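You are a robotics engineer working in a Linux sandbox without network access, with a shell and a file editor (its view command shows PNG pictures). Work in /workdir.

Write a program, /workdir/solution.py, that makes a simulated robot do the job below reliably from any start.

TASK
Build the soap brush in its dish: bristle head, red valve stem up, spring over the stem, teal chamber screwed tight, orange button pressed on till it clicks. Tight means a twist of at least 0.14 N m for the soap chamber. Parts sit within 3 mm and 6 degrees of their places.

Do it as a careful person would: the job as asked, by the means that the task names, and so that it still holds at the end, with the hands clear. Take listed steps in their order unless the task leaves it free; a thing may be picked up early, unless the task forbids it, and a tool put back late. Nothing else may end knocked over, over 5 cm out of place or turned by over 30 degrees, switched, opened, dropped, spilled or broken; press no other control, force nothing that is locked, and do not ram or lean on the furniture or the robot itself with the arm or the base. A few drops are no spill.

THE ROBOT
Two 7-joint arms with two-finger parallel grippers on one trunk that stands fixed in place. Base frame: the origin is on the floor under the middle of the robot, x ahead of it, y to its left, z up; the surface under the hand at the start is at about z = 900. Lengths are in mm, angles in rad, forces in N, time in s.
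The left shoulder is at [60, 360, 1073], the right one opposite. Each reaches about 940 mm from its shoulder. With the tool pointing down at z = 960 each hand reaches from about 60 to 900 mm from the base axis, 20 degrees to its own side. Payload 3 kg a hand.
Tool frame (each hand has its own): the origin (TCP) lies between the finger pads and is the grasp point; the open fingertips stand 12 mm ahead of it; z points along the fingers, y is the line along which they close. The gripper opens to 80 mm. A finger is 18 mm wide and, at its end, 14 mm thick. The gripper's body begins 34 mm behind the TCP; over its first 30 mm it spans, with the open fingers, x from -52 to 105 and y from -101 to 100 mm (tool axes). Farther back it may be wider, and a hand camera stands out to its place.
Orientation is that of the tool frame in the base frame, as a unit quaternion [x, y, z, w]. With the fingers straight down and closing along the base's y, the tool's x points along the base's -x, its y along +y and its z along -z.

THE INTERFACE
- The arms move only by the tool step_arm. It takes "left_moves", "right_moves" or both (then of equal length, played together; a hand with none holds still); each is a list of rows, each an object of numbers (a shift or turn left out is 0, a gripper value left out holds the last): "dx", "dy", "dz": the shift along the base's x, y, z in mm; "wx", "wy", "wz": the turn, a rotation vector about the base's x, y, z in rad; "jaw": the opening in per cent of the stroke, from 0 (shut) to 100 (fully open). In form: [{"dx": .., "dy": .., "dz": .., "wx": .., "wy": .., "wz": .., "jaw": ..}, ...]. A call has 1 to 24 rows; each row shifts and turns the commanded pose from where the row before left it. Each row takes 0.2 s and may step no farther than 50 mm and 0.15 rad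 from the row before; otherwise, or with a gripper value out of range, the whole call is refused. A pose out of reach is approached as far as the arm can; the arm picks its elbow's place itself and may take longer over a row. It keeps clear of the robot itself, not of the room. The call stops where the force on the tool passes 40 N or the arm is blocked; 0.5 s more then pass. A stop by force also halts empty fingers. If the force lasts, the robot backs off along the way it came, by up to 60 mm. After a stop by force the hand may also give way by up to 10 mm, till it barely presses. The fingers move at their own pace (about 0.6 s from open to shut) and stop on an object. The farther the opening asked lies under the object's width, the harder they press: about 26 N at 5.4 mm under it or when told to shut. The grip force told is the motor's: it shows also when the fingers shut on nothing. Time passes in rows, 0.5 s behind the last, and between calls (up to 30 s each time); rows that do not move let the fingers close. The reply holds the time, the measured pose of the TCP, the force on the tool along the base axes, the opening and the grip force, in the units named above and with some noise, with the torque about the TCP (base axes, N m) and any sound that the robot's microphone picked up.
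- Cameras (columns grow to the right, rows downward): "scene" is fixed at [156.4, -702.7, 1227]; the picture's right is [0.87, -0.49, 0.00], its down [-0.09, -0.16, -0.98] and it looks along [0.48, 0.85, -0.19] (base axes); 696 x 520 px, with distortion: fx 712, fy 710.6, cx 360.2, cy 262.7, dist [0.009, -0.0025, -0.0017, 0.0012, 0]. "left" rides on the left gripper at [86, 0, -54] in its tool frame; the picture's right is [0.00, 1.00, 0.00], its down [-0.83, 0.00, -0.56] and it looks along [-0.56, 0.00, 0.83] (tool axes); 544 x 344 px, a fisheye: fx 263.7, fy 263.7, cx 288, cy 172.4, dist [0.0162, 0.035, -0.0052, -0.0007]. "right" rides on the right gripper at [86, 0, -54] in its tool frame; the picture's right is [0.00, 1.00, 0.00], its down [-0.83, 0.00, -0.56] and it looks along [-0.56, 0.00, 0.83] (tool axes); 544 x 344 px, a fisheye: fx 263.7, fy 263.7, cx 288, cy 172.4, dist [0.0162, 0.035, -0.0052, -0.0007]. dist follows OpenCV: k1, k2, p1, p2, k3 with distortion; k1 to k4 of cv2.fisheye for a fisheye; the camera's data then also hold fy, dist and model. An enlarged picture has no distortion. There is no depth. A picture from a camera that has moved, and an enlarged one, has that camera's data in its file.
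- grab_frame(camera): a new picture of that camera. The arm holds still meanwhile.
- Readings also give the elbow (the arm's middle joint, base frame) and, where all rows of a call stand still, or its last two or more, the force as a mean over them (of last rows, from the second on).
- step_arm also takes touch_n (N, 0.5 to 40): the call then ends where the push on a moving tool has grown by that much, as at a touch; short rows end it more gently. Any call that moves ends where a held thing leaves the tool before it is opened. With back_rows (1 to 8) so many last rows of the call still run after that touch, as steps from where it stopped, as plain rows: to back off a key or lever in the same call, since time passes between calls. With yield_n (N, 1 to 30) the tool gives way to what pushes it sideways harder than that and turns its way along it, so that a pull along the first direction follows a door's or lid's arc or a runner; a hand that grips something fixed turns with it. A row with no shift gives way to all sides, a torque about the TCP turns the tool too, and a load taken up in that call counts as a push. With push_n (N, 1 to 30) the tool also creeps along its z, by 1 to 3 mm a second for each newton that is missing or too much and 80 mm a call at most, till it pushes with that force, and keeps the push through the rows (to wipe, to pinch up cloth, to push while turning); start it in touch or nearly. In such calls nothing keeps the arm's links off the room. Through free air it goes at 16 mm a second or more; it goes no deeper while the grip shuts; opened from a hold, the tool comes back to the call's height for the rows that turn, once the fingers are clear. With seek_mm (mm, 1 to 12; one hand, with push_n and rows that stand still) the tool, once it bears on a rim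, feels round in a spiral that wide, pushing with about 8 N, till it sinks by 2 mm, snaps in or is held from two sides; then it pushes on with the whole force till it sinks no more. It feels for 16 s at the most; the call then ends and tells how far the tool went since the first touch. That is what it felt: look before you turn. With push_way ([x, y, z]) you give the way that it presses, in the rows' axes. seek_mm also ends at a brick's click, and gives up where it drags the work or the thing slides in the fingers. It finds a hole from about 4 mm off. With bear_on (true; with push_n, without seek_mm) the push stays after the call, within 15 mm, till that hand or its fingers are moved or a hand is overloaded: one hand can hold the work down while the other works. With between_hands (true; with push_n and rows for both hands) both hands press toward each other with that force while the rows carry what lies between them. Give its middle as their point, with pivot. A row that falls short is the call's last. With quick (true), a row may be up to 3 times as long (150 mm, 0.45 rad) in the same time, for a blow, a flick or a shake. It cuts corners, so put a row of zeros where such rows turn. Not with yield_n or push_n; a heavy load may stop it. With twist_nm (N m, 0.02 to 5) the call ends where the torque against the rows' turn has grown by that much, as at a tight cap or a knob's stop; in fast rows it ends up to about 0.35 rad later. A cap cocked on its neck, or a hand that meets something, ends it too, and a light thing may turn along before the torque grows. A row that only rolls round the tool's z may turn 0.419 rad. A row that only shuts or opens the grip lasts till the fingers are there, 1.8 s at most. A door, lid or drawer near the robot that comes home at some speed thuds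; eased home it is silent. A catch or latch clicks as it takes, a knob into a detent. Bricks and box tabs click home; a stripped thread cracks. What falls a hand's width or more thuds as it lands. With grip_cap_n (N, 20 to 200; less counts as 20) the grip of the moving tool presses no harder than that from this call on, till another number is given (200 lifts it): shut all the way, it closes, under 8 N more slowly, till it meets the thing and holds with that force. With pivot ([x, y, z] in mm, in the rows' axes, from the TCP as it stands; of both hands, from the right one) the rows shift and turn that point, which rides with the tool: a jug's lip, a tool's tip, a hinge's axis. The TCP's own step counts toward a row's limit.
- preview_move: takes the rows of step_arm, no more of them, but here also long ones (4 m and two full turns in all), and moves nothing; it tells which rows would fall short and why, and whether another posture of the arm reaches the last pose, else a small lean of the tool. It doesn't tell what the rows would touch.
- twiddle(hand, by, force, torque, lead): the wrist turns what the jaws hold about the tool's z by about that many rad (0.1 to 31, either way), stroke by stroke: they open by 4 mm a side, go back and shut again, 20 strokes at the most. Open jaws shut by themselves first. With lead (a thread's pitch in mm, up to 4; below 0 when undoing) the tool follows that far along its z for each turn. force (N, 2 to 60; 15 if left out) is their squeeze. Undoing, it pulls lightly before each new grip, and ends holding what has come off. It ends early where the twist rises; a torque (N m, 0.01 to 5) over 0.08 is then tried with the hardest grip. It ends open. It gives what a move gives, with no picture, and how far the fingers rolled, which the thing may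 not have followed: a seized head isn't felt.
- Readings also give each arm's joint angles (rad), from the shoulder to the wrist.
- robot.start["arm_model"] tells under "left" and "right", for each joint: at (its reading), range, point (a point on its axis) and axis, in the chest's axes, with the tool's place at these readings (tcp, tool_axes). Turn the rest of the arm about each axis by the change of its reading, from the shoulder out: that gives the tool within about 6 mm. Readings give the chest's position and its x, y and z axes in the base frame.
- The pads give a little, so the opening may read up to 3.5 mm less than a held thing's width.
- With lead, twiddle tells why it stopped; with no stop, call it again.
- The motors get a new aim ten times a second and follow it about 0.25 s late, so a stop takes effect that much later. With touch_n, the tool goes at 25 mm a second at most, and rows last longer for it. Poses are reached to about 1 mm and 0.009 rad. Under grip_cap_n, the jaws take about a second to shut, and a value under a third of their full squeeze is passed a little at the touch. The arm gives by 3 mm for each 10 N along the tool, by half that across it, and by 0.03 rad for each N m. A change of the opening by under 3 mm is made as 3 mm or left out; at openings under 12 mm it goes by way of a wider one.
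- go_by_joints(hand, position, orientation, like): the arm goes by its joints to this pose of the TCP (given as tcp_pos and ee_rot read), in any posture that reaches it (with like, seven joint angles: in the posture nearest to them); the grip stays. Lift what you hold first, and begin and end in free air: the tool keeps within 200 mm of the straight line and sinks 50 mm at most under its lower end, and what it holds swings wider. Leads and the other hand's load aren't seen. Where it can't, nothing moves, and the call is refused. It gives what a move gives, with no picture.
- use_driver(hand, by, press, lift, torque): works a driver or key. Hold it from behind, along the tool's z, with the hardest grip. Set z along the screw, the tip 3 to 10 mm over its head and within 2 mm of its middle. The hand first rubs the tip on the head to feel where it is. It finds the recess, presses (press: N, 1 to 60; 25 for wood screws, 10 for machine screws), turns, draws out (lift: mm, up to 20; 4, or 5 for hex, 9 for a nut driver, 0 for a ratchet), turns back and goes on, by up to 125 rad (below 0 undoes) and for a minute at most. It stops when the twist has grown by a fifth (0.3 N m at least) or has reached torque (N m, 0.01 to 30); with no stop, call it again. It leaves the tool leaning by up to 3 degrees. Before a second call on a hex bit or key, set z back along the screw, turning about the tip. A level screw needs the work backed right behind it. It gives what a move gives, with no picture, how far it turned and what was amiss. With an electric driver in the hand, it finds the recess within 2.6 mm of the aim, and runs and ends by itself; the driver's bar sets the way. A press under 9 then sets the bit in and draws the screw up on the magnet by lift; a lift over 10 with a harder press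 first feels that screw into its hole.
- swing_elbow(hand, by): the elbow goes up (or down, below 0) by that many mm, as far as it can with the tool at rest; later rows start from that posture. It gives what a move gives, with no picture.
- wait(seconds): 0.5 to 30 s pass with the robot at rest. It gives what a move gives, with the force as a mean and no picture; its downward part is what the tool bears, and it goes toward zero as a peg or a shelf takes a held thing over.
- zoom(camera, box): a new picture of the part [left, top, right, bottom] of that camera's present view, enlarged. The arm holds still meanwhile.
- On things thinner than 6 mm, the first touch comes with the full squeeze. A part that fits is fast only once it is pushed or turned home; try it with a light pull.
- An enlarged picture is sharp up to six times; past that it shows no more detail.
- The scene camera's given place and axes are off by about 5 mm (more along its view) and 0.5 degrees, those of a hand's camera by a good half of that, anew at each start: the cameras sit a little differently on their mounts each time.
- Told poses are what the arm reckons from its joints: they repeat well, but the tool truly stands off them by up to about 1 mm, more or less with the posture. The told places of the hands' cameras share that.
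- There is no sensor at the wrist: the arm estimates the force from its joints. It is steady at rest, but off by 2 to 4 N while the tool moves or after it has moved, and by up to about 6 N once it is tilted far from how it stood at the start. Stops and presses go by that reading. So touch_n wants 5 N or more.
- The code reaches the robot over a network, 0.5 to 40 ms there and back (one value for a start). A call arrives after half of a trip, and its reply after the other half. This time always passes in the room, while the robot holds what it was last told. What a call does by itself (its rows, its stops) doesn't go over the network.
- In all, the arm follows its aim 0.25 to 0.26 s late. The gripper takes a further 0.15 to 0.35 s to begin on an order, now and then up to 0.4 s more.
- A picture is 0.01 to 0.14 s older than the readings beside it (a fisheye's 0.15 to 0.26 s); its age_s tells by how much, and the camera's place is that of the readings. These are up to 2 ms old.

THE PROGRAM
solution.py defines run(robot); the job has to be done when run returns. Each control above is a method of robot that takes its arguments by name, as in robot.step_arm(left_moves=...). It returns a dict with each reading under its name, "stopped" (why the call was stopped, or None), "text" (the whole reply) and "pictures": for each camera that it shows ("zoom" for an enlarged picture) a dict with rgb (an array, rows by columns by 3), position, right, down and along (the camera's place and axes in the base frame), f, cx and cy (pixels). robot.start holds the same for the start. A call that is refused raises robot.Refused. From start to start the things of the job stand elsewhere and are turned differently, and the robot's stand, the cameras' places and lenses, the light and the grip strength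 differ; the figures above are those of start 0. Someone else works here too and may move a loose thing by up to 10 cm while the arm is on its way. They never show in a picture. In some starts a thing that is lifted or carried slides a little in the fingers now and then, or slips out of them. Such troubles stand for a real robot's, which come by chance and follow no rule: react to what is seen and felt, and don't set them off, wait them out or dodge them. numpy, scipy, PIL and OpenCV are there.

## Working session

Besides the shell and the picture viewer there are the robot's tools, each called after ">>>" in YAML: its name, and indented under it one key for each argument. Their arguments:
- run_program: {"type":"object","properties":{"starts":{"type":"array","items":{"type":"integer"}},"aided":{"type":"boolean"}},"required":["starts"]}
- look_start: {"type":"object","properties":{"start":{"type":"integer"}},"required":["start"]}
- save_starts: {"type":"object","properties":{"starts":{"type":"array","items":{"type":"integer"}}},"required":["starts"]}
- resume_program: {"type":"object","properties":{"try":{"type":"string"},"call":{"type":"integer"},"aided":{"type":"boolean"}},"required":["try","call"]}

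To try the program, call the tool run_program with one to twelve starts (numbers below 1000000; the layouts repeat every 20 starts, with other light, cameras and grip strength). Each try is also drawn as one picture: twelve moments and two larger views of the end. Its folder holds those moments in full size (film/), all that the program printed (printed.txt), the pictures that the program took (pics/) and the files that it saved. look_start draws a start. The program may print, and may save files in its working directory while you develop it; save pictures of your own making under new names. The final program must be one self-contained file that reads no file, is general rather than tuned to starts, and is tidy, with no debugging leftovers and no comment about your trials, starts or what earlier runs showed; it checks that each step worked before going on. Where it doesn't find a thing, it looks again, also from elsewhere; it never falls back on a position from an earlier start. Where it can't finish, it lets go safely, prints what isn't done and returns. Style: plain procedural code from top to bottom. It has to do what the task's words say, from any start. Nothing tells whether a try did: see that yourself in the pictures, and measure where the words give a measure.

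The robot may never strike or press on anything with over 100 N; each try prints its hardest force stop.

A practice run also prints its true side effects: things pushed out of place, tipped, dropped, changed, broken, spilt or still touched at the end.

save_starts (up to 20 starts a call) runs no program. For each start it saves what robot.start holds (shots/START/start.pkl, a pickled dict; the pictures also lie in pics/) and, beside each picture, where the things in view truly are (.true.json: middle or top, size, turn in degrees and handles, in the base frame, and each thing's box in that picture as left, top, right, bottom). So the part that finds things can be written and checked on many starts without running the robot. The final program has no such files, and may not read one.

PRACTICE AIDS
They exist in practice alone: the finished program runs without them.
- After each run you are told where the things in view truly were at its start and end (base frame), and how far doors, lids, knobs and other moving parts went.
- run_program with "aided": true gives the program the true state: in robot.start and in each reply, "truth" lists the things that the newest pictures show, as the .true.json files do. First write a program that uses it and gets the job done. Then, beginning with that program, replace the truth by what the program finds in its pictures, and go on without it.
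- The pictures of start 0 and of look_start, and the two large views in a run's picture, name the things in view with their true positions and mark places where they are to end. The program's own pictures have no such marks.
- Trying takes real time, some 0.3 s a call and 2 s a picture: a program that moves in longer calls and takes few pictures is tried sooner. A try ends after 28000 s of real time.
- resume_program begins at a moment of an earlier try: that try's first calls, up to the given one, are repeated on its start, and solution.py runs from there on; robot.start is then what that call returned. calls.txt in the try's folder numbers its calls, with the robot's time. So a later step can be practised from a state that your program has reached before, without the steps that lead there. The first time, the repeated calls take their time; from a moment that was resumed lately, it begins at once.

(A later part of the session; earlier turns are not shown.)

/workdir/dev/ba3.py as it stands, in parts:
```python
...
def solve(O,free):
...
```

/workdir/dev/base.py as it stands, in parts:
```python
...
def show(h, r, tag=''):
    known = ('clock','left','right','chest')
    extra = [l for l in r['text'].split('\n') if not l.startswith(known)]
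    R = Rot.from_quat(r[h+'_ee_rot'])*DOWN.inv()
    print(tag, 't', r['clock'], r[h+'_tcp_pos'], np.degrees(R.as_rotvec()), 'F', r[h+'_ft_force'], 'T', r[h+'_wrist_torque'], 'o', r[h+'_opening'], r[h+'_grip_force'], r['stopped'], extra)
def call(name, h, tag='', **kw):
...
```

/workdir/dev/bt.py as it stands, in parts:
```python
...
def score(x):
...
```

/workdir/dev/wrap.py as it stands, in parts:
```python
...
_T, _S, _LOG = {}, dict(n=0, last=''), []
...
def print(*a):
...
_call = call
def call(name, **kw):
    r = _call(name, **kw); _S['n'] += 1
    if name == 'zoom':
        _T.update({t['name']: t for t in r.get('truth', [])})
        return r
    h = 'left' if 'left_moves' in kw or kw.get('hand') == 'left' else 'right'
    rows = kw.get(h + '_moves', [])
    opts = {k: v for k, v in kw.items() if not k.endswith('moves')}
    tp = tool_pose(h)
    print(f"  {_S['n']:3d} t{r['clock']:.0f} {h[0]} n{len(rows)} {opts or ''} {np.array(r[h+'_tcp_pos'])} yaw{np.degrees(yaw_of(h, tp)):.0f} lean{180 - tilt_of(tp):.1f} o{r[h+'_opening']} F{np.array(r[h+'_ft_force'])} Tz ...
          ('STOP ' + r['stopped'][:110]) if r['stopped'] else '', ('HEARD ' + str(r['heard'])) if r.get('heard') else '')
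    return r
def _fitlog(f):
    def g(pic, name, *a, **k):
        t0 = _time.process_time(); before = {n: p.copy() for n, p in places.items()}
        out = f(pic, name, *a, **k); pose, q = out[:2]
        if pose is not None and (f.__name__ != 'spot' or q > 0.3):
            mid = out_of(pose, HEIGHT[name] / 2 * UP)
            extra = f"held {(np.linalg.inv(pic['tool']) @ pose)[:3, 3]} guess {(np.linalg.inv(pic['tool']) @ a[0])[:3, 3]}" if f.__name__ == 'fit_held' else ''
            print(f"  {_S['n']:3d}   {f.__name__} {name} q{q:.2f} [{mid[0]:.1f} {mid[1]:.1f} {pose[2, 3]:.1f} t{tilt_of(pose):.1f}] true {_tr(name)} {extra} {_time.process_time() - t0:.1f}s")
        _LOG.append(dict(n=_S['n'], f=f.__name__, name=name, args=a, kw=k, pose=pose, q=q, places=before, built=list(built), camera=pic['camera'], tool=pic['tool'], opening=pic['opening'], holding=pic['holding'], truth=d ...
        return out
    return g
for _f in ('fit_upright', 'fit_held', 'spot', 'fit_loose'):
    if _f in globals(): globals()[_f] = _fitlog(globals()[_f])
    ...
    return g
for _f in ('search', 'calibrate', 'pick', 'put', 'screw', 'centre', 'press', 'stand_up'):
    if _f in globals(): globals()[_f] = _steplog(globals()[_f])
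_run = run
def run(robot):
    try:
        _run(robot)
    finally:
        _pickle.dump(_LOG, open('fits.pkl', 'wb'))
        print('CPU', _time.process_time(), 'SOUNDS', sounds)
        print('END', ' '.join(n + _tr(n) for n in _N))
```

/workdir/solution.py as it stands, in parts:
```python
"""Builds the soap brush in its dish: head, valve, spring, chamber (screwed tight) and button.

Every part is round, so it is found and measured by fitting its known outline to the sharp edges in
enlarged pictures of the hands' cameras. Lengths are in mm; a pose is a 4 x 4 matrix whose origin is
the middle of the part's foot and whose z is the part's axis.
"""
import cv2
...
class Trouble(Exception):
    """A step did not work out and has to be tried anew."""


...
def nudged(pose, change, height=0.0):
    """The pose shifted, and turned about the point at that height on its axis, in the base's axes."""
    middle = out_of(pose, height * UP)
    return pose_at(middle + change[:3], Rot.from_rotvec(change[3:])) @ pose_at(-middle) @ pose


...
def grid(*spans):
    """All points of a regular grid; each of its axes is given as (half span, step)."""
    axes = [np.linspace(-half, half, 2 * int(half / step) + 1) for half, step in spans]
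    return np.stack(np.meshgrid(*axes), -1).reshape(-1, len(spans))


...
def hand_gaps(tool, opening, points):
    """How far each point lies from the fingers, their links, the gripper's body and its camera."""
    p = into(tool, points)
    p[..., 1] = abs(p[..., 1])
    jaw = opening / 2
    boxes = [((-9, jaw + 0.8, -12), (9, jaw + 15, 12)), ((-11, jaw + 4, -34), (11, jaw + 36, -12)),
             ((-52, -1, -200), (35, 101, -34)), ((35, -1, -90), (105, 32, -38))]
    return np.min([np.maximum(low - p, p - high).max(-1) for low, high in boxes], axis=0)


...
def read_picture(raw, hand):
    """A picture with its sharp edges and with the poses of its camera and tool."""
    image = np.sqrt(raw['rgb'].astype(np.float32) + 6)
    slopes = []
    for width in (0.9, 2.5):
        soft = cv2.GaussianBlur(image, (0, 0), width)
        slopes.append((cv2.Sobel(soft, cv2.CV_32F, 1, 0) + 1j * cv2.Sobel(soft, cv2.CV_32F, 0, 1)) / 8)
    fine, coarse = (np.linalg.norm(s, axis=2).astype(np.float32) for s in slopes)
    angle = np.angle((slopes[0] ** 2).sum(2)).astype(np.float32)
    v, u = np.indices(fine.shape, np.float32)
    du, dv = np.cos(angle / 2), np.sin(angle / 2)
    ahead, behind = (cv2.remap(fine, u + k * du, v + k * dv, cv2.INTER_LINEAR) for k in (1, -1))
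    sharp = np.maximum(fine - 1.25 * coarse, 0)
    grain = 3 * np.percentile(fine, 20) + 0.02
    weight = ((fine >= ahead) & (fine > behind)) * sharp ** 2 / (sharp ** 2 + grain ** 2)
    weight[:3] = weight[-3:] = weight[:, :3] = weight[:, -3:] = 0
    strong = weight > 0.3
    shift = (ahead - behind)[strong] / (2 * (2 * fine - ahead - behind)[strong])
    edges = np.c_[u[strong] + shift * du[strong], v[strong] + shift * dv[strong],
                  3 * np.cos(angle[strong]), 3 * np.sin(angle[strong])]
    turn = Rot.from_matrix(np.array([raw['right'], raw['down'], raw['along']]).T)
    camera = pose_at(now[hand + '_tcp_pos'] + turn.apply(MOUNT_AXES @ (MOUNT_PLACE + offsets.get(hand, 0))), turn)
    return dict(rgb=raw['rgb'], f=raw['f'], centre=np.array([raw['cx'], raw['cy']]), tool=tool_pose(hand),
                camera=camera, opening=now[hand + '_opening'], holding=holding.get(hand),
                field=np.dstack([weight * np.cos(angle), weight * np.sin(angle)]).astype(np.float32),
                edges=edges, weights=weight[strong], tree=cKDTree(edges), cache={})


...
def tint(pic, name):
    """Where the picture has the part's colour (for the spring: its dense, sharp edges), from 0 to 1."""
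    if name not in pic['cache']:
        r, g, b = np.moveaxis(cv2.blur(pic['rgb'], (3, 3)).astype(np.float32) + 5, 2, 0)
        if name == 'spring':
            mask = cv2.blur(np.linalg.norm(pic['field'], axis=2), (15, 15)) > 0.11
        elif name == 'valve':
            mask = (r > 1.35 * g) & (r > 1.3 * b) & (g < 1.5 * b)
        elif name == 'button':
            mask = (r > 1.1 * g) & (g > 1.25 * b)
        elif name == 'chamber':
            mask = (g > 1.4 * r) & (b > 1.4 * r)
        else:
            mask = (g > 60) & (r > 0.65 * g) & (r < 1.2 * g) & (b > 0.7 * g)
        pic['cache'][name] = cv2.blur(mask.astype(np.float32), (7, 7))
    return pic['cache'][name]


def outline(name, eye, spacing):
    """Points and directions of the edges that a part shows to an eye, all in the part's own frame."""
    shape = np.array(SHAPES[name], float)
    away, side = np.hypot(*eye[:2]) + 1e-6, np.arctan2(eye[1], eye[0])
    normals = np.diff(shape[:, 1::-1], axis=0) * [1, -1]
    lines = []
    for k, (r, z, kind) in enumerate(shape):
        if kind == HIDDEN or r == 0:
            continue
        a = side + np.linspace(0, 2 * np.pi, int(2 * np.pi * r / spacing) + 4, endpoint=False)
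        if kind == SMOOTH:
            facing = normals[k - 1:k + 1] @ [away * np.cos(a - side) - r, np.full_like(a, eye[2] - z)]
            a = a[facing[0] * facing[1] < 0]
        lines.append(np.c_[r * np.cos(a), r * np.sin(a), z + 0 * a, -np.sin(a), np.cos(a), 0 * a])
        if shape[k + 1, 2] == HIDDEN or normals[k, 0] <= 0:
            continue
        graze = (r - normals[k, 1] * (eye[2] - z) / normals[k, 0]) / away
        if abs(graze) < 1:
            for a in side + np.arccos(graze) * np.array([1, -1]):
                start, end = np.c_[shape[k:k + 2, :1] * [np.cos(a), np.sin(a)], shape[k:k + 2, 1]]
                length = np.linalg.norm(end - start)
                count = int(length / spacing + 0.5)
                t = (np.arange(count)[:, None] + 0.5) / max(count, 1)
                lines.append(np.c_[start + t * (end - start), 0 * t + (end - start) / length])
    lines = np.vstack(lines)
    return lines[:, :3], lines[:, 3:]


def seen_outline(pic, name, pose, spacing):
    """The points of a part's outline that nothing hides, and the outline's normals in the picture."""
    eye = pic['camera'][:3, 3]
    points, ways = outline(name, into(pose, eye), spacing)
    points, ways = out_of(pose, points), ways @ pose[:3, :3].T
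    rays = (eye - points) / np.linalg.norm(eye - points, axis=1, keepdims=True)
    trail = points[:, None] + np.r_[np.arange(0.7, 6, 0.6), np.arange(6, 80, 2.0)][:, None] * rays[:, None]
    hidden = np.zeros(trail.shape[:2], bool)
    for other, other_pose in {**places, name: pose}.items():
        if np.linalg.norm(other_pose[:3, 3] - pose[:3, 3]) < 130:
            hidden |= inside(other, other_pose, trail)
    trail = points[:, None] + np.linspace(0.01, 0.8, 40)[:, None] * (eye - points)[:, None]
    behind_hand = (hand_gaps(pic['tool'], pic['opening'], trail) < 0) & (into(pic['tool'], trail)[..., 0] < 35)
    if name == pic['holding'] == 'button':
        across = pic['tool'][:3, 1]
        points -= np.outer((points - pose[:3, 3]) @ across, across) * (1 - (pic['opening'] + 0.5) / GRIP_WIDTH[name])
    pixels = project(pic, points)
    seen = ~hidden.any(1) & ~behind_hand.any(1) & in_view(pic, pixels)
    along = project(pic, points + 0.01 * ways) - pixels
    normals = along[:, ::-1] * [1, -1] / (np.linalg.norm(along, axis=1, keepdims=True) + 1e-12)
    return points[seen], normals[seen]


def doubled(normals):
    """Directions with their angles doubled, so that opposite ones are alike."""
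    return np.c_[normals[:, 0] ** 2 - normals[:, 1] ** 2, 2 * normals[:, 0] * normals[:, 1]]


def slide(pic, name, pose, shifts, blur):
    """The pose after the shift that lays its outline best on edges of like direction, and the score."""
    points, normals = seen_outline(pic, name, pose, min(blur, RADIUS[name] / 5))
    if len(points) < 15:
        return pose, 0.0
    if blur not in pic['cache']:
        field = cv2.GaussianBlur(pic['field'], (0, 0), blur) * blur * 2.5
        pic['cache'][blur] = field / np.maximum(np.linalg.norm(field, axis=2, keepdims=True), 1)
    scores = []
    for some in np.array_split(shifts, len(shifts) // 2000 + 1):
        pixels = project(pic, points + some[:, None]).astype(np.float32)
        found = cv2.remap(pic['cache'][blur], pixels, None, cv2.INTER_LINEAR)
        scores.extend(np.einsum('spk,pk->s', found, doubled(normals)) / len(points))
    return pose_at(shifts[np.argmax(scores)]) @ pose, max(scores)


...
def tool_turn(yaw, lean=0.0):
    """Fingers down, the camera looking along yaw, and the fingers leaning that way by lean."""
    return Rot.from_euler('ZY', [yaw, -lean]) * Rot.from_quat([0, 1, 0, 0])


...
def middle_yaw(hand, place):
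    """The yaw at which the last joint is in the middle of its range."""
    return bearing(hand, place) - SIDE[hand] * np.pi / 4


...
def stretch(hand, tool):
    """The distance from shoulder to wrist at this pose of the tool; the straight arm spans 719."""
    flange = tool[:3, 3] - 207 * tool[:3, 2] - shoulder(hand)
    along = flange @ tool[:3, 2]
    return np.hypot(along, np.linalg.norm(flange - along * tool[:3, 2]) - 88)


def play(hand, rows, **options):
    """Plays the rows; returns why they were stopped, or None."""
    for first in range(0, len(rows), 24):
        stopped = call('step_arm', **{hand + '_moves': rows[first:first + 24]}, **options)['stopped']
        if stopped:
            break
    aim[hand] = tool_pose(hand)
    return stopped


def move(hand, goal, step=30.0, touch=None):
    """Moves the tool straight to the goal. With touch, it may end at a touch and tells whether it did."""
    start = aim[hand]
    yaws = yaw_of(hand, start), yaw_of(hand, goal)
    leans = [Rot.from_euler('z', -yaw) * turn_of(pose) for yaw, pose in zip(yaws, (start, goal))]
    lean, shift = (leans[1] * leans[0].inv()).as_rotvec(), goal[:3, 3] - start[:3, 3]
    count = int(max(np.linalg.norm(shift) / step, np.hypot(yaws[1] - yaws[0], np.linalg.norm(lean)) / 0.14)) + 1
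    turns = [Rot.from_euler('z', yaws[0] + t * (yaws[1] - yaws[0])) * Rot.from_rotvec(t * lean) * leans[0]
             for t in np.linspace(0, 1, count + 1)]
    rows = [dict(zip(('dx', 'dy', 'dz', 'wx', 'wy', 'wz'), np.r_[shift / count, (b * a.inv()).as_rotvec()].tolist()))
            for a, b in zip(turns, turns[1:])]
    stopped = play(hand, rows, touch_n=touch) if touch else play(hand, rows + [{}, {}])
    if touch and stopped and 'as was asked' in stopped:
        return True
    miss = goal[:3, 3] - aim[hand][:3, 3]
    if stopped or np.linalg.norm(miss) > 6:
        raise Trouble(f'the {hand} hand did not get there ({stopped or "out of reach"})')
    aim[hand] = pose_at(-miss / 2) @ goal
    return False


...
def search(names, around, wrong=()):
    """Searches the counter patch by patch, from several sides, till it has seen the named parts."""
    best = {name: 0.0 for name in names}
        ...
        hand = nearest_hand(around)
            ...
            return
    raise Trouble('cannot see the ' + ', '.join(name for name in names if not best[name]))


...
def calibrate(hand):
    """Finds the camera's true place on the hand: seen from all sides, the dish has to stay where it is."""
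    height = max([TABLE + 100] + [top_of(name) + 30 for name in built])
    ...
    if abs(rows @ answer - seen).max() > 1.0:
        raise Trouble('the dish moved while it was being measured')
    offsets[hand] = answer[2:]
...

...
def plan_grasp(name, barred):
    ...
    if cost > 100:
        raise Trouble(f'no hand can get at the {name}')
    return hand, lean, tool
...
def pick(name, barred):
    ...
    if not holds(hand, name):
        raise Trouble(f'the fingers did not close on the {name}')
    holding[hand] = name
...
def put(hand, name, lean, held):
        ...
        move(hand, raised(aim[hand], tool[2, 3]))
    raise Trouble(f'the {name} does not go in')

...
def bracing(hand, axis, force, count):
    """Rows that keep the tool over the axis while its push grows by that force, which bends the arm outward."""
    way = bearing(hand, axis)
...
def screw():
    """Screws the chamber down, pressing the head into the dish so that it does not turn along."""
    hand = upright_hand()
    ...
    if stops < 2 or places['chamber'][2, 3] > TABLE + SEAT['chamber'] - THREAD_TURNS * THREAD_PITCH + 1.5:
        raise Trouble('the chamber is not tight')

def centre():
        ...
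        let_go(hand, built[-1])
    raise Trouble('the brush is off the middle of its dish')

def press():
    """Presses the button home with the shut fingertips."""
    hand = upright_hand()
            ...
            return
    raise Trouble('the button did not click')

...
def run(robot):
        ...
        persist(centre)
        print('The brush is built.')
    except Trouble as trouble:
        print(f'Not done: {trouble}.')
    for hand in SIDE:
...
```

```bash
cd /workdir && cp dev/main.py dev/main_v1.py && cat > dev/main.py <<'E'
"""Builds the soap brush in its dish: head, valve, spring, chamber (screwed tight) and button.

Every part is round, so it is found and measured by fitting its known outline to the sharp edges in
enlarged pictures of the hands' cameras. Lengths are in mm; a pose is a 4 x 4 matrix whose origin is
the middle of the part's foot and whose z is the part's axis.
"""
import cv2
import numpy as np
from scipy.spatial import cKDTree
from scipy.spatial.transform import Rotation as Rot

TABLE = 900.0
UP = np.array([0.0, 0.0, 1.0])
SIDE = {'left': 1, 'right': -1}
MOUNT_AXES = np.array([[0, 1, 0], [-0.829, 0, -0.5592], [-0.5592, 0, 0.829]])
MOUNT_PLACE = np.array([86.0, 0.0, -54.0])

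# Profiles as (radius, height over the foot, kind of edge), from the foot outward and up.
HIDDEN, SHARP, SMOOTH = 0, 1, 2
SHAPES = {
    'dish': [(0, 0, 0), (34, 0, 0), (43.1, 16, 1), (39, 16, 1), (30.5, 5, 1), (0, 5, 0)],
    'head': [(0, 0, 0), (27.9, 0, 0), (25, 21, 0), (27.05, 21, 1), (27.05, 33, 1), (26.2, 34.3, 1),
             (17.75, 34.3, 0), (17.75, 44.55, 1), (16.55, 46, 1), (10.85, 46, 1), (9.4, 44.4, 1), (9.4, 34, 0),
             (0, 34, 0)],
    'valve': [(0, 0, 0), (8, 0, 0), (8.85, 0.85, 1), (8.85, 18, 1), (4, 18, 1), (4.05, 41.9, 2), (2.5, 44, 1),
              (0, 44, 0)],
    'spring': [(6.3, 1.3, 0), (6, 1, 2), (6, 0.5, 2), (6.3, 0.2, 2), (6.8, 0.2, 2), (7.1, 0.5, 2), (7.1, 23.6, 2),
               (6.8, 23.9, 2), (6.3, 23.9, 2), (6, 23.6, 2), (6, 23.1, 2), (6.3, 22.8, 0)],
    'chamber': [(19, 0, 0), (25.95, 0.2, 1), (26.05, 39.9, 1), (23.55, 46.9, 2), (20.05, 52, 1), (15.1, 52, 1),
                (14, 50.4, 1), (14, 40, 0), (19, 30, 0)],
    'button': [(0, 0, 0), (13, 0, 1), (13, 5.9, 0), (20.05, 5.9, 1), (20.05, 15.9, 2), (16.1, 20.9, 2), (9, 23, 2),
               (0, 23.5, 2)],
}
RADIUS = {name: max(r for r, _, _ in shape) for name, shape in SHAPES.items()}
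HEIGHT = {name: max(z for _, z, _ in shape) for name, shape in SHAPES.items()}
TINT_HEIGHT = dict(dish=5, head=30, valve=12, spring=12, chamber=20, button=12)

# The share of an outline that has to lie on edges for a fit to count, and for it to be beyond doubt.
FAIR_FIT = 0.28
SURE_FIT = dict(dish=0.42, head=0.42, valve=0.42, spring=0.55, chamber=0.4, button=0.6)

# For each part: what it goes on, its foot's height over the counter there, and how it is gripped.
BASE = dict(head='dish', valve='head', spring='valve', chamber='head', button='chamber')
SEAT = dict(head=5, valve=39, spring=57, chamber=45, button=86)
GRIP_HEIGHT = dict(head=34, valve=35, spring=21, chamber=34, button=19)
GRIP_WIDTH = dict(head=54, valve=8, spring=15, chamber=52, button=40)
OPENING = dict(head=74, valve=28, spring=24, chamber=72, button=54)
THREAD_TURNS, THREAD_PITCH = 2, 3.0

now = {}        # the robot and its latest readings
aim = {}        # each hand's commanded pose
offsets = {}    # how far each hand's camera sits from its told place, in tool axes
places = {}     # each part's pose
views = {}      # the picture in which it was last seen
missing = {}    # for each part that has to be searched for, where to begin
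misses = []     # where a part was expected and not seen, as (name, place)
barred = []     # turns of the hand that did not work out, as (name of the part worked at, yaw)
load = {}       # the part that is being carried: its name, hand, pose in the tool, and where it was taken
built = []      # the parts that sit in the dish
done = set()    # 'tight' once the chamber is, 'clicked' once the button has


class Trouble(Exception):
    """A step did not work out and has to be tried anew."""


# ---------------------------------------------------------------- geometry

def pose_at(place, turn=None):
    pose = np.eye(4)
    pose[:3, 3] = place
    if turn is not None:
        pose[:3, :3] = turn.as_matrix()
    return pose


def turn_of(pose):
    return Rot.from_matrix(pose[:3, :3])


def into(pose, points):
    return (points - pose[:3, 3]) @ pose[:3, :3]


def out_of(pose, points):
    return points @ pose[:3, :3].T + pose[:3, 3]


def nudged(pose, change, height):
    """The pose shifted, and turned about the point at that height on its axis, in the base's axes."""
    middle = out_of(pose, height * UP)
    return pose_at(middle + change[:3], Rot.from_rotvec(change[3:])) @ pose_at(-middle) @ pose


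def raised(pose, height):
    return pose_at((height - pose[2, 3]) * UP) @ pose


def apart(a, b):
    return np.hypot(*(a[:2, 3] - b[:2, 3]))


def tilt_of(pose):
    return np.degrees(np.arccos(np.clip(pose[2, 2], -1, 1)))


def lying(pose):
    return 45 < tilt_of(pose) < 135


def wrapped(angle):
    return (angle + np.pi) % (2 * np.pi) - np.pi


def grid(*spans):
    """All points of a regular grid; each of its axes is given as (half span, step)."""
    axes = [np.linspace(-half, half, 2 * int(half / step) + 1) for half, step in spans]
    return np.stack(np.meshgrid(*axes), -1).reshape(-1, len(spans))


def solid_table(shape):
    table = np.zeros((560, 460), np.uint8)
    corners = np.array([(r, z) for r, z, _ in shape]) * 10 + [0, 10]
    cv2.fillPoly(table, [corners.round().astype(np.int32)], 1)
    return cv2.erode(table, np.ones((3, 3), np.uint8)).astype(bool)


SOLIDS = {name: solid_table(shape) for name, shape in SHAPES.items()}
MOUNT = pose_at(MOUNT_PLACE, Rot.from_matrix(MOUNT_AXES.T))


def inside(name, pose, points):
    p = into(pose, points)
    r = np.minimum(np.hypot(p[..., 0], p[..., 1]) * 10, 459).astype(int)
    return SOLIDS[name][np.clip(p[..., 2] * 10 + 10, 0, 559).astype(int), r]


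def skin(name, pose):
    """Points all over a part."""
    a = np.linspace(0, 2 * np.pi, 16, endpoint=False)
    return out_of(pose, np.vstack([np.c_[r * np.cos(a), r * np.sin(a), z + 0 * a] for r, z, _ in SHAPES[name]]))


def grounded(name, pose):
    return pose_at((TABLE - skin(name, pose)[:, 2].min()) * UP) @ pose


def top_of(names):
    return max(skin(name, places[name])[:, 2].max() for name in names)


def fingertips(opening):
    tips = grid((9, 4.5), (7, 3.5), (0, 1)) + [0, opening / 2 + 7, 12]
    return np.vstack([tips, tips * [1, -1, 1]])


def underside():
    """Points on the side of the gripper's body and of its camera that faces the work."""
    return np.vstack([grid((43, 43), (100, 20), (0, 1)) + [-9, 0, -34], grid((0, 1), (30, 15), (0, 1)) + [105, 0, -38]])


def hand_gaps(tool, opening, points):
    """How far each point lies from the fingers, their links, the gripper's body and its camera."""
    p = into(tool, points)
    p[..., 1] = abs(p[..., 1])
    jaw = opening / 2
    boxes = [((-9, jaw + 0.8, -12), (9, jaw + 15, 12)), ((-11, jaw + 4, -34), (11, jaw + 36, -12)),
             ((-52, -1, -200), (35, 101, -34)), ((35, -1, -90), (105, 32, -38))]
    return np.min([np.maximum(low - p, p - high).max(-1) for low, high in boxes], axis=0)


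# ---------------------------------------------------------------- seeing

def read_picture(raw, hand):
    """A picture with its sharp edges and with the poses of its camera and tool."""
    image = np.sqrt(raw['rgb'].astype(np.float32) + 6)
    slopes = []
    for width in (0.9, 2.5):
        soft = cv2.GaussianBlur(image, (0, 0), width)
        slopes.append((cv2.Sobel(soft, cv2.CV_32F, 1, 0) + 1j * cv2.Sobel(soft, cv2.CV_32F, 0, 1)) / 8)
    fine, coarse = (np.linalg.norm(s, axis=2).astype(np.float32) for s in slopes)
    angle = np.angle((slopes[0] ** 2).sum(2)).astype(np.float32)
    v, u = np.indices(fine.shape, np.float32)
    du, dv = np.cos(angle / 2), np.sin(angle / 2)
    ahead, behind = (cv2.remap(fine, u + k * du, v + k * dv, cv2.INTER_LINEAR) for k in (1, -1))
    sharp = np.maximum(fine - 1.25 * coarse, 0)
    grain = 3 * np.percentile(fine, 20) + 0.02
    weight = ((fine >= ahead) & (fine > behind)) * sharp ** 2 / (sharp ** 2 + grain ** 2)
    weight[:3] = weight[-3:] = weight[:, :3] = weight[:, -3:] = 0
    strong = weight > 0.3
    shift = (ahead - behind)[strong] / (2 * (2 * fine - ahead - behind)[strong])
    edges = np.c_[u[strong] + shift * du[strong], v[strong] + shift * dv[strong],
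                  3 * np.cos(angle[strong]), 3 * np.sin(angle[strong])]
    turn = Rot.from_matrix(np.array([raw['right'], raw['down'], raw['along']]).T)
    camera = pose_at(now[hand + '_tcp_pos'] + turn.apply(MOUNT_AXES @ (MOUNT_PLACE + offsets.get(hand, 0))), turn)
    return dict(rgb=raw['rgb'], f=raw['f'], centre=np.array([raw['cx'], raw['cy']]), camera=camera,
                tool=tool_pose(hand), opening=now[hand + '_opening'], holding=load.get('name'),
                field=np.dstack([weight * np.cos(angle), weight * np.sin(angle)]).astype(np.float32),
                edges=edges, weights=weight[strong], tree=cKDTree(edges), cache={})


def project(pic, points):
    p = into(pic['camera'], points)
    return pic['centre'] + pic['f'] * p[..., :2] / np.maximum(p[..., 2:], 1)


def in_view(pic, points):
    pixels = project(pic, points)
    return ((pixels > 3) & (pixels < np.array(pic['rgb'].shape[1::-1]) - 4)).all(-1)


def values_at(pic, image, points):
    shown = in_view(pic, points)
    u, v = (project(pic, points) * shown[:, None]).astype(int).T
    return image[v, u] * shown


def behind_hand(pic, points):
    trail = points[:, None] + np.linspace(0.01, 0.8, 40)[:, None] * (pic['camera'][:3, 3] - points)[:, None]
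    return ((hand_gaps(pic['tool'], pic['opening'], trail) < 0) & (into(pic['tool'], trail)[..., 0] < 35)).any(1)


def tint(pic, name):
    """Where the picture has the part's colour (for the spring: its dense, sharp edges), from 0 to 1."""
    r, g, b = np.moveaxis(cv2.blur(pic['rgb'], (3, 3)).astype(np.float32) + 5, 2, 0)
    sharp = np.linalg.norm(pic['field'], axis=2)
    if name == 'spring':
        mask = cv2.blur(sharp, (15, 15)) > 0.09
    elif name == 'valve':
        mask = (r > 1.35 * g) & (r > 1.3 * b) & (g < 1.5 * b)
    elif name == 'button':
        mask = (r > 1.1 * g) & (g > 1.25 * b)
    elif name == 'chamber':
        mask = (g > 1.4 * r) & (b > 1.4 * r)
    else:
        mask = (g > 50) & (r > 0.65 * g) & (r < 1.2 * g) & (b > 0.7 * g)
    return cv2.blur(mask.astype(np.float32), (7, 7))


def outline(name, eye, spacing):
    """Points and directions of the edges that a part shows to an eye, all in the part's own frame."""
    shape = np.array(SHAPES[name], float)
    away, side = np.hypot(*eye[:2]) + 1e-6, np.arctan2(eye[1], eye[0])
    normals = np.diff(shape[:, 1::-1], axis=0) * [1, -1]
    lines = []
    for k, (r, z, kind) in enumerate(shape):
        if kind == HIDDEN or r == 0:
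            continue
        a = side + np.linspace(0, 2 * np.pi, int(2 * np.pi * r / spacing) + 4, endpoint=False)
        if kind == SMOOTH:
            facing = normals[k - 1:k + 1] @ [away * np.cos(a - side) - r, np.full_like(a, eye[2] - z)]
            a = a[facing[0] * facing[1] < 0]
        lines.append(np.c_[r * np.cos(a), r * np.sin(a), z + 0 * a, -np.sin(a), np.cos(a), 0 * a])
        if shape[k + 1, 2] == HIDDEN or normals[k, 0] <= 0:
            continue
        graze = (r - normals[k, 1] * (eye[2] - z) / normals[k, 0]) / away
        if abs(graze) < 1:
            for a in side + np.arccos(graze) * np.array([1, -1]):
                start, end = np.c_[shape[k:k + 2, :1] * [np.cos(a), np.sin(a)], shape[k:k + 2, 1]]
                length = np.linalg.norm(end - start)
                count = int(length / spacing + 0.5)
                t = (np.arange(count)[:, None] + 0.5) / max(count, 1)
                lines.append(np.c_[start + t * (end - start), 0 * t + (end - start) / length])
    lines = np.vstack(lines)
    return lines[:, :3], lines[:, 3:]


def seen_outline(pic, name, pose, spacing):
    """The points of a part's outline that nothing hides, and the outline's normals in the picture."""
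    eye = pic['camera'][:3, 3]
    points, ways = outline(name, into(pose, eye), spacing)
    points, ways = out_of(pose, points), ways @ pose[:3, :3].T
    rays = (eye - points) / np.linalg.norm(eye - points, axis=1, keepdims=True)
    trail = points[:, None] + np.r_[np.arange(0.7, 6, 0.6), np.arange(6, 80, 2.0)][:, None] * rays[:, None]
    seen = in_view(pic, points) & ~behind_hand(pic, points)
    for other, other_pose in {**places, name: pose}.items():
        if np.linalg.norm(other_pose[:3, 3] - pose[:3, 3]) < 130:
            seen &= ~inside(other, other_pose, trail).any(1)
    if name == pic['holding'] == 'button':
        # The button is soft, and as narrow as the grip makes it.
        across = pic['tool'][:3, 1]
        points -= np.outer((points - pose[:3, 3]) @ across, across) * (1 - (pic['opening'] + 0.5) / GRIP_WIDTH[name])
    along = project(pic, points + 0.01 * ways) - project(pic, points)
    normals = along[:, ::-1] * [1, -1] / (np.linalg.norm(along, axis=1, keepdims=True) + 1e-12)
    return points[seen], normals[seen]


def doubled(normals):
    """Directions with their angles doubled, so that opposite ones are alike."""
    return np.c_[normals[:, 0] ** 2 - normals[:, 1] ** 2, 2 * normals[:, 0] * normals[:, 1]]


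def best_of(fits):
    return max(fits, key=lambda fit: fit[1])


def slide(pic, name, pose, shifts, blur):
    """The pose after the shift that lays its outline best on edges of like direction, and the score."""
    points, normals = seen_outline(pic, name, pose, min(blur, RADIUS[name] / 5))
    if len(points) < 15:
        return pose, 0.0
    if blur not in pic['cache']:
        field = cv2.GaussianBlur(pic['field'], (0, 0), blur) * blur * 2.5
        pic['cache'][blur] = field / np.maximum(np.linalg.norm(field, axis=2, keepdims=True), 1)
    scores = []
    for some in np.array_split(shifts, len(shifts) // 2000 + 1):
        pixels = project(pic, points + some[:, None]).astype(np.float32)
        found = cv2.remap(pic['cache'][blur], pixels, None, cv2.INTER_LINEAR)
        scores.extend(np.einsum('spk,pk->s', found, doubled(normals)) / len(points))
    return pose_at(shifts[np.argmax(scores)]) @ pose, max(scores)


def refine(pic, name, pose, shifts, turns=()):
    """Fits a pose to the edges by blending in these shifts and turns, each of a likely size; gives its quality too."""
    changes = np.array([[*shift, 0, 0, 0] for shift in shifts] + [[0, 0, 0, *turn] for turn in turns])
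    amounts, middle = np.zeros(len(changes)), HEIGHT[name] / 2
    for reach in (2.5, 2.0, 1.5, 1.2, 1.2):
        trial = nudged(pose, amounts @ changes, middle)
        points, normals = seen_outline(pic, name, trial, 1.0)
        if len(points) < 3.5 * RADIUS[name]:
            return pose, 0.0
        own, pixels = into(trial, points), project(pic, points)
        distance, nearest = pic['tree'].query(np.c_[pixels, 3 * doubled(normals)])
        trust = pic['weights'][nearest] * np.exp(-0.5 * (distance / reach) ** 2)
        errors = ((pic['edges'][nearest, :2] - pixels) * normals).sum(1)
        moved = [out_of(nudged(pose, amounts @ changes + change / 1000, middle), own) for change in changes]
        slopes = 1000 * ((project(pic, np.array(moved)) - pixels) * normals).sum(2)
        amounts += np.linalg.solve(slopes * trust @ slopes.T + np.eye(len(amounts)), slopes * trust @ errors - amounts)
    return nudged(pose, amounts @ changes, middle), trust.mean()


def fit_near(pic, name, guess, span, rise=0.0):
    """Fits a part within span of the guess and within rise of its height; one that lies may have turned too."""
    ray = out_of(guess, HEIGHT[name] / 2 * UP) - pic['camera'][:3, 3]
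    ray /= np.linalg.norm(ray)
    down = np.cross(ray, pic['camera'][:3, 0])
    down /= np.linalg.norm(down)
    axes = np.array([np.cross(down, ray), down, ray]) if rise else np.eye(3)
    pose = guess
    for blur, across, along, turn in ((3.0, (span, 0.75), (1.3 * rise, 2), (0.27, 0.09)),
                                      (1.2, (1.2, 0.24), (min(rise, 2), 0.5), (0.05, 0.025))):
        turns = grid(turn)[:, 0] if lying(guess) else [0]
        starts = [nudged(pose, np.r_[0, 0, 0, angle * UP], HEIGHT[name] / 2) for angle in turns]
        pose, _ = best_of(slide(pic, name, start, grid(across, across, along) @ axes, blur) for start in starts)
    return refine(pic, name, pose, np.diag([2, 2, rise]), [0.1 * UP * lying(guess)])


def fit_askew(pic, name, guess):
    """Fits a part near its seat, where it may also sit too high or tilted."""
    pose, quality = fit_near(pic, name, guess, 9, rise=7)
    if quality > SURE_FIT[name] - 0.12 * (name == 'spring'):
        return pose, quality
    fits = [(pose, quality)]
    for tilt in grid((0.42, 0.14), (0.42, 0.14)):
        if np.linalg.norm(tilt) < 0.45:
            pose, _ = fit_near(pic, name, nudged(guess, np.r_[0, 0, 3, tilt, 0], HEIGHT[name] / 2), 9, rise=7)
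            pose, quality = refine(pic, name, pose, 2 * np.eye(3), 0.05 * np.eye(3)[:2])
            fits.append((pose, quality - 0.07))
    return best_of(fits)


def fit_held(pic, name, guess):
    """Fits the part in the fingers, which may have slid or turned since it was last seen."""
    x, y, z = pic['tool'][:3, :3].T
    axis = guess[:3, 2]
    pose, _ = slide(pic, name, guess, grid((0.7, 0.35), (1.4, 0.35)) @ [y, axis], 2.0)
    pose, quality = refine(pic, name, pose, [0.5 * y, 0.5 * axis])
    if quality > FAIR_FIT and np.linalg.norm((pose - guess)[:3, 3]) < 1.3:
        return pose, quality
    fits = [(pose, quality)]
    for swing in np.radians(np.arange(-28, 29, 4)):
        pose = nudged(guess, np.r_[-4 * UP, swing * y], GRIP_HEIGHT[name])
        pose, _ = slide(pic, name, pose, grid((7, 0.7), (0.7, 0.7), (12, 0.7)) @ [x, y, z], 3.0)
        pose, quality = refine(pic, name, pose, [x, y, z], [0.01 * x, 0.03 * y])
        fits.append((pose, quality - 0.04 - 0.1 * abs(swing)))
    return best_of(fits)


def rests(name, toppled):
    """The poses in which a part can rest on the counter, with its middle over the origin."""
    turns = [(0, 0)]
    if toppled and name != 'dish':
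        turns += [(90, heading) for heading in range(0, 180 if name == 'spring' else 360, 12)]
    if toppled and name in ('head', 'chamber', 'button'):
        turns += [(180, 0)]
    turns = [Rot.from_euler('yz', turn, degrees=True) for turn in turns]
    return [grounded(name, pose_at(0, turn) @ pose_at(-HEIGHT[name] / 2 * UP)) for turn in turns]


def spot(pic, name, toppled):
    """The likeliest pose of a part that rests on the counter, anywhere in the picture, and its quality."""
    step, colour = max(1.5, RADIUS[name] / 12), tint(pic, name)
    spots = grid((520, step), (520, step), (0, 1)) + pic['camera'][:3, 3] * [1, 1, 0]
    for corner in grid((RADIUS[name], RADIUS[name]), (RADIUS[name], RADIUS[name]), (0, 1))[::2]:
        spots = spots[in_view(pic, spots + 0.7 * corner + (TABLE + 10) * UP)]
    for other, pose in places.items():
        if other not in built and other != load.get('name'):
            spots = spots[np.hypot(*(spots - out_of(pose, HEIGHT[other] / 2 * UP))[:, :2].T) > RADIUS[other]]
    wrong = [np.hypot(*(spots - place)[:, :2].T) < 15 for other, place in misses if other == name]
    spots = spots[sum(wrong, np.zeros(len(spots))) < 2]
    found = []
    for rest in rests(name, toppled):
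        likely = spots[values_at(pic, colour, spots + out_of(rest, TINT_HEIGHT[name] * UP)) > 0.5]
        tiles = np.round(likely[:, :2] / 50) @ [1000, 1]
        for tile in np.unique(tiles):
            chosen = likely[tiles == tile]
            found.append(slide(pic, name, pose_at(chosen.mean(0)) @ rest, chosen - chosen.mean(0), 1.4 * step))
    found.sort(key=lambda fit: -fit[1])
    fits = [fit_near(pic, name, pose, 3, rise=16) for pose, _ in found[:8 if toppled else 3]]
    fits = [(pose, quality) for pose, quality in fits if behind_hand(pic, skin(name, pose)).mean() < 0.25]
    return best_of(fits + [(None, 0.0)])


# ---------------------------------------------------------------- moving

def call(name, **arguments):
    """Calls the robot, and keeps track of the readings, of the button's click and of the part that is carried."""
    reply = getattr(now['robot'], name)(**arguments)
    now.update(reply)
    if 'tight' in done and 'snap' in str(reply.get('heard')):
        done.add('clicked')
    if load:
        places[load['name']] = tool_pose(load['hand']) @ load['held']
        if now[load['hand'] + '_opening'] < 3:
            dropped = load['name']
            load.clear()
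            forget(dropped)
            raise Trouble(f'the {dropped} slipped out of the fingers')
    return reply


def tool_pose(hand):
    return pose_at(now[hand + '_tcp_pos'], Rot.from_quat(now[hand + '_ee_rot']))


def tool_turn(yaw, lean=0.0):
    """Fingers down, the camera looking along yaw, and the fingers leaning that way by lean."""
    return Rot.from_euler('ZY', [yaw, -lean]) * Rot.from_quat([0, 1, 0, 0])


def shoulder(hand):
    return np.array([60.0, 360.0 * SIDE[hand], 1073.0])


def bearing(hand, place):
    x, y, _ = place - shoulder(hand)
    return np.arctan2(y, x)


def middle_yaw(hand, place):
    """The yaw at which the last joint is in the middle of its range."""
    return bearing(hand, place) - SIDE[hand] * np.pi / 4


def yaw_of(hand, tool):
    middle = middle_yaw(hand, tool[:3, 3])
    return middle + wrapped(np.arctan2(-tool[0, 1], tool[1, 1]) - middle)


def stretch(hand, tool):
    """The distance from shoulder to wrist at this pose of the tool; the straight arm spans 719."""
    flange = tool[:3, 3] - 207 * tool[:3, 2] - shoulder(hand)
    along = flange @ tool[:3, 2]
    return np.hypot(along, np.linalg.norm(flange - along * tool[:3, 2]) - 88)


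def play(hand, rows, **options):
    """Plays the rows; returns why they were stopped, or None."""
    try:
        for first in range(0, len(rows), 24):
            stopped = call('step_arm', **{hand + '_moves': rows[first:first + 24]}, **options)['stopped']
            if stopped:
                break
    finally:
        aim[hand] = tool_pose(hand)
    return stopped


def move(hand, goal, step=30.0, touch=None):
    """Moves the tool straight to the goal. With touch, it may end at a touch and tells whether it did."""
    start = aim[hand]
    yaws = yaw_of(hand, start), yaw_of(hand, goal)
    leans = [Rot.from_euler('z', -yaw) * turn_of(pose) for yaw, pose in zip(yaws, (start, goal))]
    lean, shift = (leans[1] * leans[0].inv()).as_rotvec(), goal[:3, 3] - start[:3, 3]
    count = int(max(np.linalg.norm(shift) / step, np.hypot(yaws[1] - yaws[0], np.linalg.norm(lean)) / 0.14)) + 1
    turns = [Rot.from_euler('z', yaws[0] + t * (yaws[1] - yaws[0])) * Rot.from_rotvec(t * lean) * leans[0]
             for t in np.linspace(0, 1, count + 1)]
    rows = [dict(zip(('dx', 'dy', 'dz', 'wx', 'wy', 'wz'), np.r_[shift / count, (b * a.inv()).as_rotvec()].tolist()))
            for a, b in zip(turns, turns[1:])]
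    stopped = play(hand, rows, touch_n=touch) if touch else play(hand, rows + [{}, {}])
    if touch and stopped and 'as was asked' in stopped:
        return True
    miss = goal[:3, 3] - aim[hand][:3, 3]
    if stopped or np.linalg.norm(miss) > 6:
        raise Trouble(f'the {hand} hand did not get there ({stopped or "out of reach"})')
    aim[hand] = pose_at(-miss / 2) @ goal
    return False


def set_jaw(hand, opening):
    if abs(now[hand + '_opening'] - opening) > 3:
        call('step_arm', **{hand + '_moves': [dict(jaw=opening / 0.8)]})


def clear_level(hand, tool):
    """The height at which the tool, so turned, takes itself and its load over the tops of all parts."""
    points = [fingertips(80), underside()]
    if load.get('hand') == hand:
        points.append(skin(load['name'], load['held']))
    top = top_of(built) if built else TABLE
    return max(top, TABLE + HEIGHT['chamber']) + 14 - (np.vstack(points) @ tool[2, :3]).min()


def travel(hand, goal):
    """Goes to the goal over the tops of all parts, with the other hand out of the way."""
    other = 'left' if hand == 'right' else 'right'
    park = pose_at([380, 440 * SIDE[other], 1220], tool_turn(0))
    if apart(aim[other], park) > 20:
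        if aim[other][2, 3] < clear_level(other, aim[other]) + 15:
            move(other, raised(aim[other], clear_level(other, aim[other]) + 20))
        move(other, park, step=45)
    if apart(aim[hand], goal) > 15 or (turn_of(aim[hand]).inv() * turn_of(goal)).magnitude() > 0.2:
        level = max(clear_level(hand, aim[hand]), clear_level(hand, goal))
        if aim[hand][2, 3] < level - 2:
            move(hand, raised(aim[hand], level))
        if goal[2, 3] < level - 2:
            move(hand, raised(goal, level))
    move(hand, goal)


def snap(hand, points, margin):
    """An enlarged picture of these points and of a margin round them, from the hand's fisheye camera."""
    lens = now['robot'].start['pictures'][hand]
    x, y, z = into(tool_pose(hand) @ MOUNT, np.vstack([points + margin * way for way in [*np.eye(3), *-np.eye(3)]])).T
    off_axis = np.hypot(x, y) + 1e-9
    angle = np.minimum(np.arctan2(off_axis, z), 1.3)
    bent = angle * np.polyval([*lens['dist'][::-1], 1], angle ** 2)
    pixels = np.c_[x, y] * (lens['f'] * bent / off_axis)[:, None] + [lens['cx'], lens['cy']]
    size = np.array(lens['rgb'].shape[1::-1])
    half = int(np.clip(np.ptp(pixels, axis=0).max() / 2, 55, 125))
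    middle = np.clip((pixels.min(0) + pixels.max(0)) / 2, half, size - half).astype(int)
    reply = call('zoom', camera=hand, box=np.r_[middle - half, middle + half].tolist())
    return read_picture(reply['pictures']['zoom'], hand)


# ---------------------------------------------------------------- finding

def handiest(place, height):
    """The hand at work, unless the other one reaches over that place much better."""
    over = raised(pose_at(place, tool_turn(0)), height)
    return load.get('hand') or min(SIDE, key=lambda h: max(stretch(h, over), 660) + 20 * (aim[h][2, 3] > 1200))


def lookout(hand, place, swing, height, back=0.0):
    """A pose in reach from which the hand's camera looks at the place; swing turns it off the arm's direction."""
    yaw = bearing(hand, place) + SIDE[hand] * swing
    tool = raised(pose_at(place - back * np.array([np.cos(yaw), np.sin(yaw), 0]), tool_turn(yaw)), height)
    while stretch(hand, tool) > 700:
        toward = (shoulder(hand) - tool[:3, 3]) * [1, 1, 0]
        tool = pose_at(5 * toward / np.linalg.norm(toward)) @ tool
    return tool


def note_place(name, pose, pic):
    """Keeps a part's new pose; if the dish has been moved, whatever is built in it has gone along."""
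    if name == 'dish' and built and apart(pose, places['head']) > 9:
        shift = (pose - places['head'])[:3, 3] * [1, 1, 0]
        places.update({other: pose_at(shift) @ places[other] for other in built})
    places[name], views[name] = pose, pic
    missing.pop(name, None)


def forget(name):
    missing[name] = out_of(places.pop(name), HEIGHT[name] / 2 * UP) * [1, 1, 0] + TABLE * UP


def search():
    """Searches the counter patch by patch, from several sides, till it has seen all the missing parts."""
    around, best = np.mean(list(missing.values()), axis=0), {}
    hand = handiest(around, TABLE + 100)
    if not load:
        set_jaw(hand, 80)
    for sweep, (swing, reach) in enumerate(((0, 150), (-1.5, 290), (1.1, 290), (-0.3, 430), (-2.7, 430))):
        travel(hand, lookout(hand, around, swing, TABLE + 240, back=110 * max(np.cos(swing), 0)))
        for shift in sorted(grid((420, 140), (420, 140), (0, 1)), key=np.linalg.norm):
            x, y, z = into(tool_pose(hand) @ MOUNT, around + shift)
            if np.linalg.norm(shift) > reach or abs(x) > 0.9 * z or not -0.75 * z < y < 0.45 * z:
                continue
            pic = snap(hand, np.array([around + shift]), 130)
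            for name in list(missing):
                pose, quality = spot(pic, name, toppled=name in views or sweep > 1)
                if quality > best.get(name, (None, SURE_FIT[name] - 0.1))[1]:
                    low = hand not in offsets or skin(name, pose)[:, 2].min() < TABLE + 11
                    best[name] = grounded(name, pose) if low else pose, quality, pic
                if quality > SURE_FIT[name]:
                    note_place(name, best[name][0], pic)
            if not missing:
                return
        if sweep and all(name in best for name in missing):
            for name in list(missing):
                note_place(name, best[name][0], best[name][2])
            return
    raise Trouble('cannot see the ' + ', '.join(name for name in missing if name not in best))


def look_at(hand, name, rise=0.0):
    """Measures a resting part from where the hand is."""
    pic = snap(hand, skin(name, places[name]), 24 if name not in built else 12)
    fits = [fit_near(pic, name, places[name], 15, rise)]
    if fits[0][1] < SURE_FIT[name] - 0.1 and not rise:
        pose, quality = fit_near(pic, name, places[name], 15, rise=12)
        fits.append((pose, quality - 0.07))
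    pose, quality = best_of(fits)
    if quality < FAIR_FIT:
        if name not in built:
            forget(name)
            misses.append((name, missing[name]))
            barred.append((name, yaw_of(hand, aim[hand])))
        raise Trouble(f'the {name} is not where it was seen')
    note_place(name, pose, pic)


def calibrate(hand):
    """Finds the camera's true place on the hand: seen from all sides, the dish has to stay where it is."""
    rows, seen = [], []
    for swing in (0.7, -0.7, -2.0):
        travel(hand, lookout(hand, places['dish'][:3, 3], swing, max(TABLE + 100, top_of(['dish'] + built) + 30)))
        look_at(hand, 'dish', rise=12)
        rows.append(np.c_[np.eye(3)[:, :2], -views['dish']['tool'][:3, :3]])
        seen.append(places['dish'][:3, 3] - TABLE * UP)
        places['dish'] = raised(places['dish'], TABLE)
    rows, seen = np.vstack(rows), np.concatenate(seen)
    answer = np.linalg.lstsq(rows, seen, rcond=None)[0]
    if abs(rows @ answer - seen).max() > 1.0:
        raise Trouble('the dish moved while it was being measured')
    offsets[hand] = answer[2:]
    places['dish'] = pose_at([*answer[:2], TABLE])


def go_over_brush():
    """Brings a hand over the dish, to look at the brush or to work on it; gives that hand."""
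    place = places['dish'][:3, 3]
    hand = handiest(place, TABLE + 110)
    if hand not in offsets:
        calibrate(hand)
    goal = lookout(hand, place, 0, max(TABLE + 100, top_of(['dish'] + built) + 28))
    if np.linalg.norm((goal - aim[hand])[:3, 3]) > 15 or tilt_of(aim[hand]) < 170:
        travel(hand, goal)
    return hand


def seat_of(name):
    return pose_at([*places[BASE[name]][:2, 3], TABLE + SEAT[name]])


def examine(hand, name):
    """Looks whether the part is seated in the brush, and if not, whether it sits askew there or is gone."""
    seat = seat_of(name)
    pic = snap(hand, skin(name, seat), 14)
    pose, quality = fit_askew(pic, name, seat)
    if quality > FAIR_FIT:
        note_place(name, pose, pic)
        play_room = 7 if name == 'head' else 3
        if tilt_of(pose) < 5 and apart(pose, seat) < play_room and pose[2, 3] < seat[2, 3] + 3:
            if name not in built:
                built.append(name)
            return True
    later = built[built.index(name):] if name in built else []
    del built[len(built) - len(later):]
    for other in later[1:] + [name] * (quality <= FAIR_FIT and name in places):
        forget(other)
    return False


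def review():
    """Goes over what has been built, and looks whether a part that is missing has fallen into its place."""
    hand = go_over_brush()
    look_at(hand, 'dish')
    for name in BASE:
        hidden = name in ('valve', 'spring') and 'chamber' in built
        if not hidden and not (name in built + list(missing) and examine(hand, name)):
            break


# ---------------------------------------------------------------- handling

def clutter(name, tool):
    """How much of the counter under the lowest parts of the hand looks bright, as things lying there do."""
    pic, share = views[name], 0.0
    green = pic['rgb'][..., 1]
    bright = cv2.dilate((cv2.medianBlur(green, 9) > 1.3 * np.percentile(green, 30) + 30).astype(np.uint8), None)
    for points in (fingertips(OPENING[name] + 6), underside()):
        points = out_of(tool, points)
        points = points[points[:, 2] < TABLE + 22] * [1, 1, 0]
        if len(points):
            share += np.mean([values_at(pic, bright, points + (TABLE + height) * UP) for height in (4, 18)])
    return share


def strain(hand, name, tool, beside):
    """How ill a pose suits the arm and the parts around it, other than those it works beside; 100 won't do."""
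    others = [skin(other, pose) for other, pose in places.items() if other not in beside and apart(pose, tool) < 220]
    gap = min([out_of(tool, underside())[:, 2].min() - TABLE]
              + [hand_gaps(tool, OPENING[name], points).min() for points in others])
    far = max(stretch(hand, tool), stretch(hand, pose_at(50 * UP) @ tool))
    yaw = yaw_of(hand, tool)
    cost = 100 * (far > 708) + max(far - 670, 0) / 8 + 100 * (gap < 2) + max(14 - gap, 0)
    cost += sum(5 * np.cos(yaw - bad) ** 2 for other, bad in barred if other == beside[0])
    cost += 100 * (abs(yaw - middle_yaw(hand, tool[:3, 3])) > 2.7)
    if tilt_of(tool) > 140:
        return cost + abs(yaw - bearing(hand, tool[:3, 3]))
    # A hand that leans far is best held with its wrist to one side and toward the robot.
    pointing = abs(wrapped(np.arctan2(tool[1, 2], tool[0, 2]) - bearing(hand, tool[:3, 3])))
    return cost + 8 * abs(pointing - 1.0)


def yaws_for(hand, place):
    return middle_yaw(hand, place) + np.radians(np.arange(-150, 151, 15))


def lean_for(held):
    """The tool's lean at which the held part is upright."""
    return np.arctan2(-held[0, 2], -held[2, 2])


def seated_tool(name, held, yaw):
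    tool = pose_at(0, tool_turn(yaw, lean_for(held)))
    return pose_at((seat_of(name) - tool @ held)[:3, 3]) @ tool


def plan_release(hand, name, held):
    """The yaw that suits best for putting the held part in, and its cost."""
    beside = [BASE[name], name, 'dish'] + built
    costs = {yaw: strain(hand, name, seated_tool(name, held, yaw), beside)
             for yaw in yaws_for(hand, places['dish'][:3, 3])}
    return min(costs.items(), key=lambda plan: plan[1])


def grasp_tool(name, pose, yaw, lean):
    """The tool's pose for taking a part, with the fingertips off the ground; a tilted part is taken across its axis."""
    if np.hypot(*pose[:2, 2]) > 0.15:
        yaw += wrapped(2 * (np.arctan2(pose[1, 2], pose[0, 2]) - yaw)) / 2
    tool = pose_at(out_of(pose, GRIP_HEIGHT[name] * UP), tool_turn(yaw, lean))
    too_low = skin(name, pose)[:, 2].min() + 1.2 - out_of(tool, fingertips(0))[:, 2].min()
    return pose_at(max(too_low, 0) / tool[2, 2] * tool[:3, 2]) @ tool


def plan_grasp(name):
    """The hand, yaw and lean that suit best both for taking the part and for putting it in."""
    poses = [places[name]]
    if name == 'spring' and lying(places[name]):
        poses.append(places[name] @ pose_at(HEIGHT[name] * UP, Rot.from_euler('y', np.pi)))
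    beside = [name] + (['dish'] + built) * int(apart(places[name], places['dish']) < 20)
    plans, releases = [], {}
    for hand in SIDE:
        for lean in np.radians([0, 8, -8, 15, -15, 22, -22, 30, -30, -38]):
            for pose in poses:
                for yaw in yaws_for(hand, pose[:3, 3])[::5 if lying(pose) else 1]:
                    tool = grasp_tool(name, pose, yaw, lean)
                    held = np.linalg.inv(tool) @ pose
                    key = hand, round(lean_for(held), 1)
                    if key not in releases:
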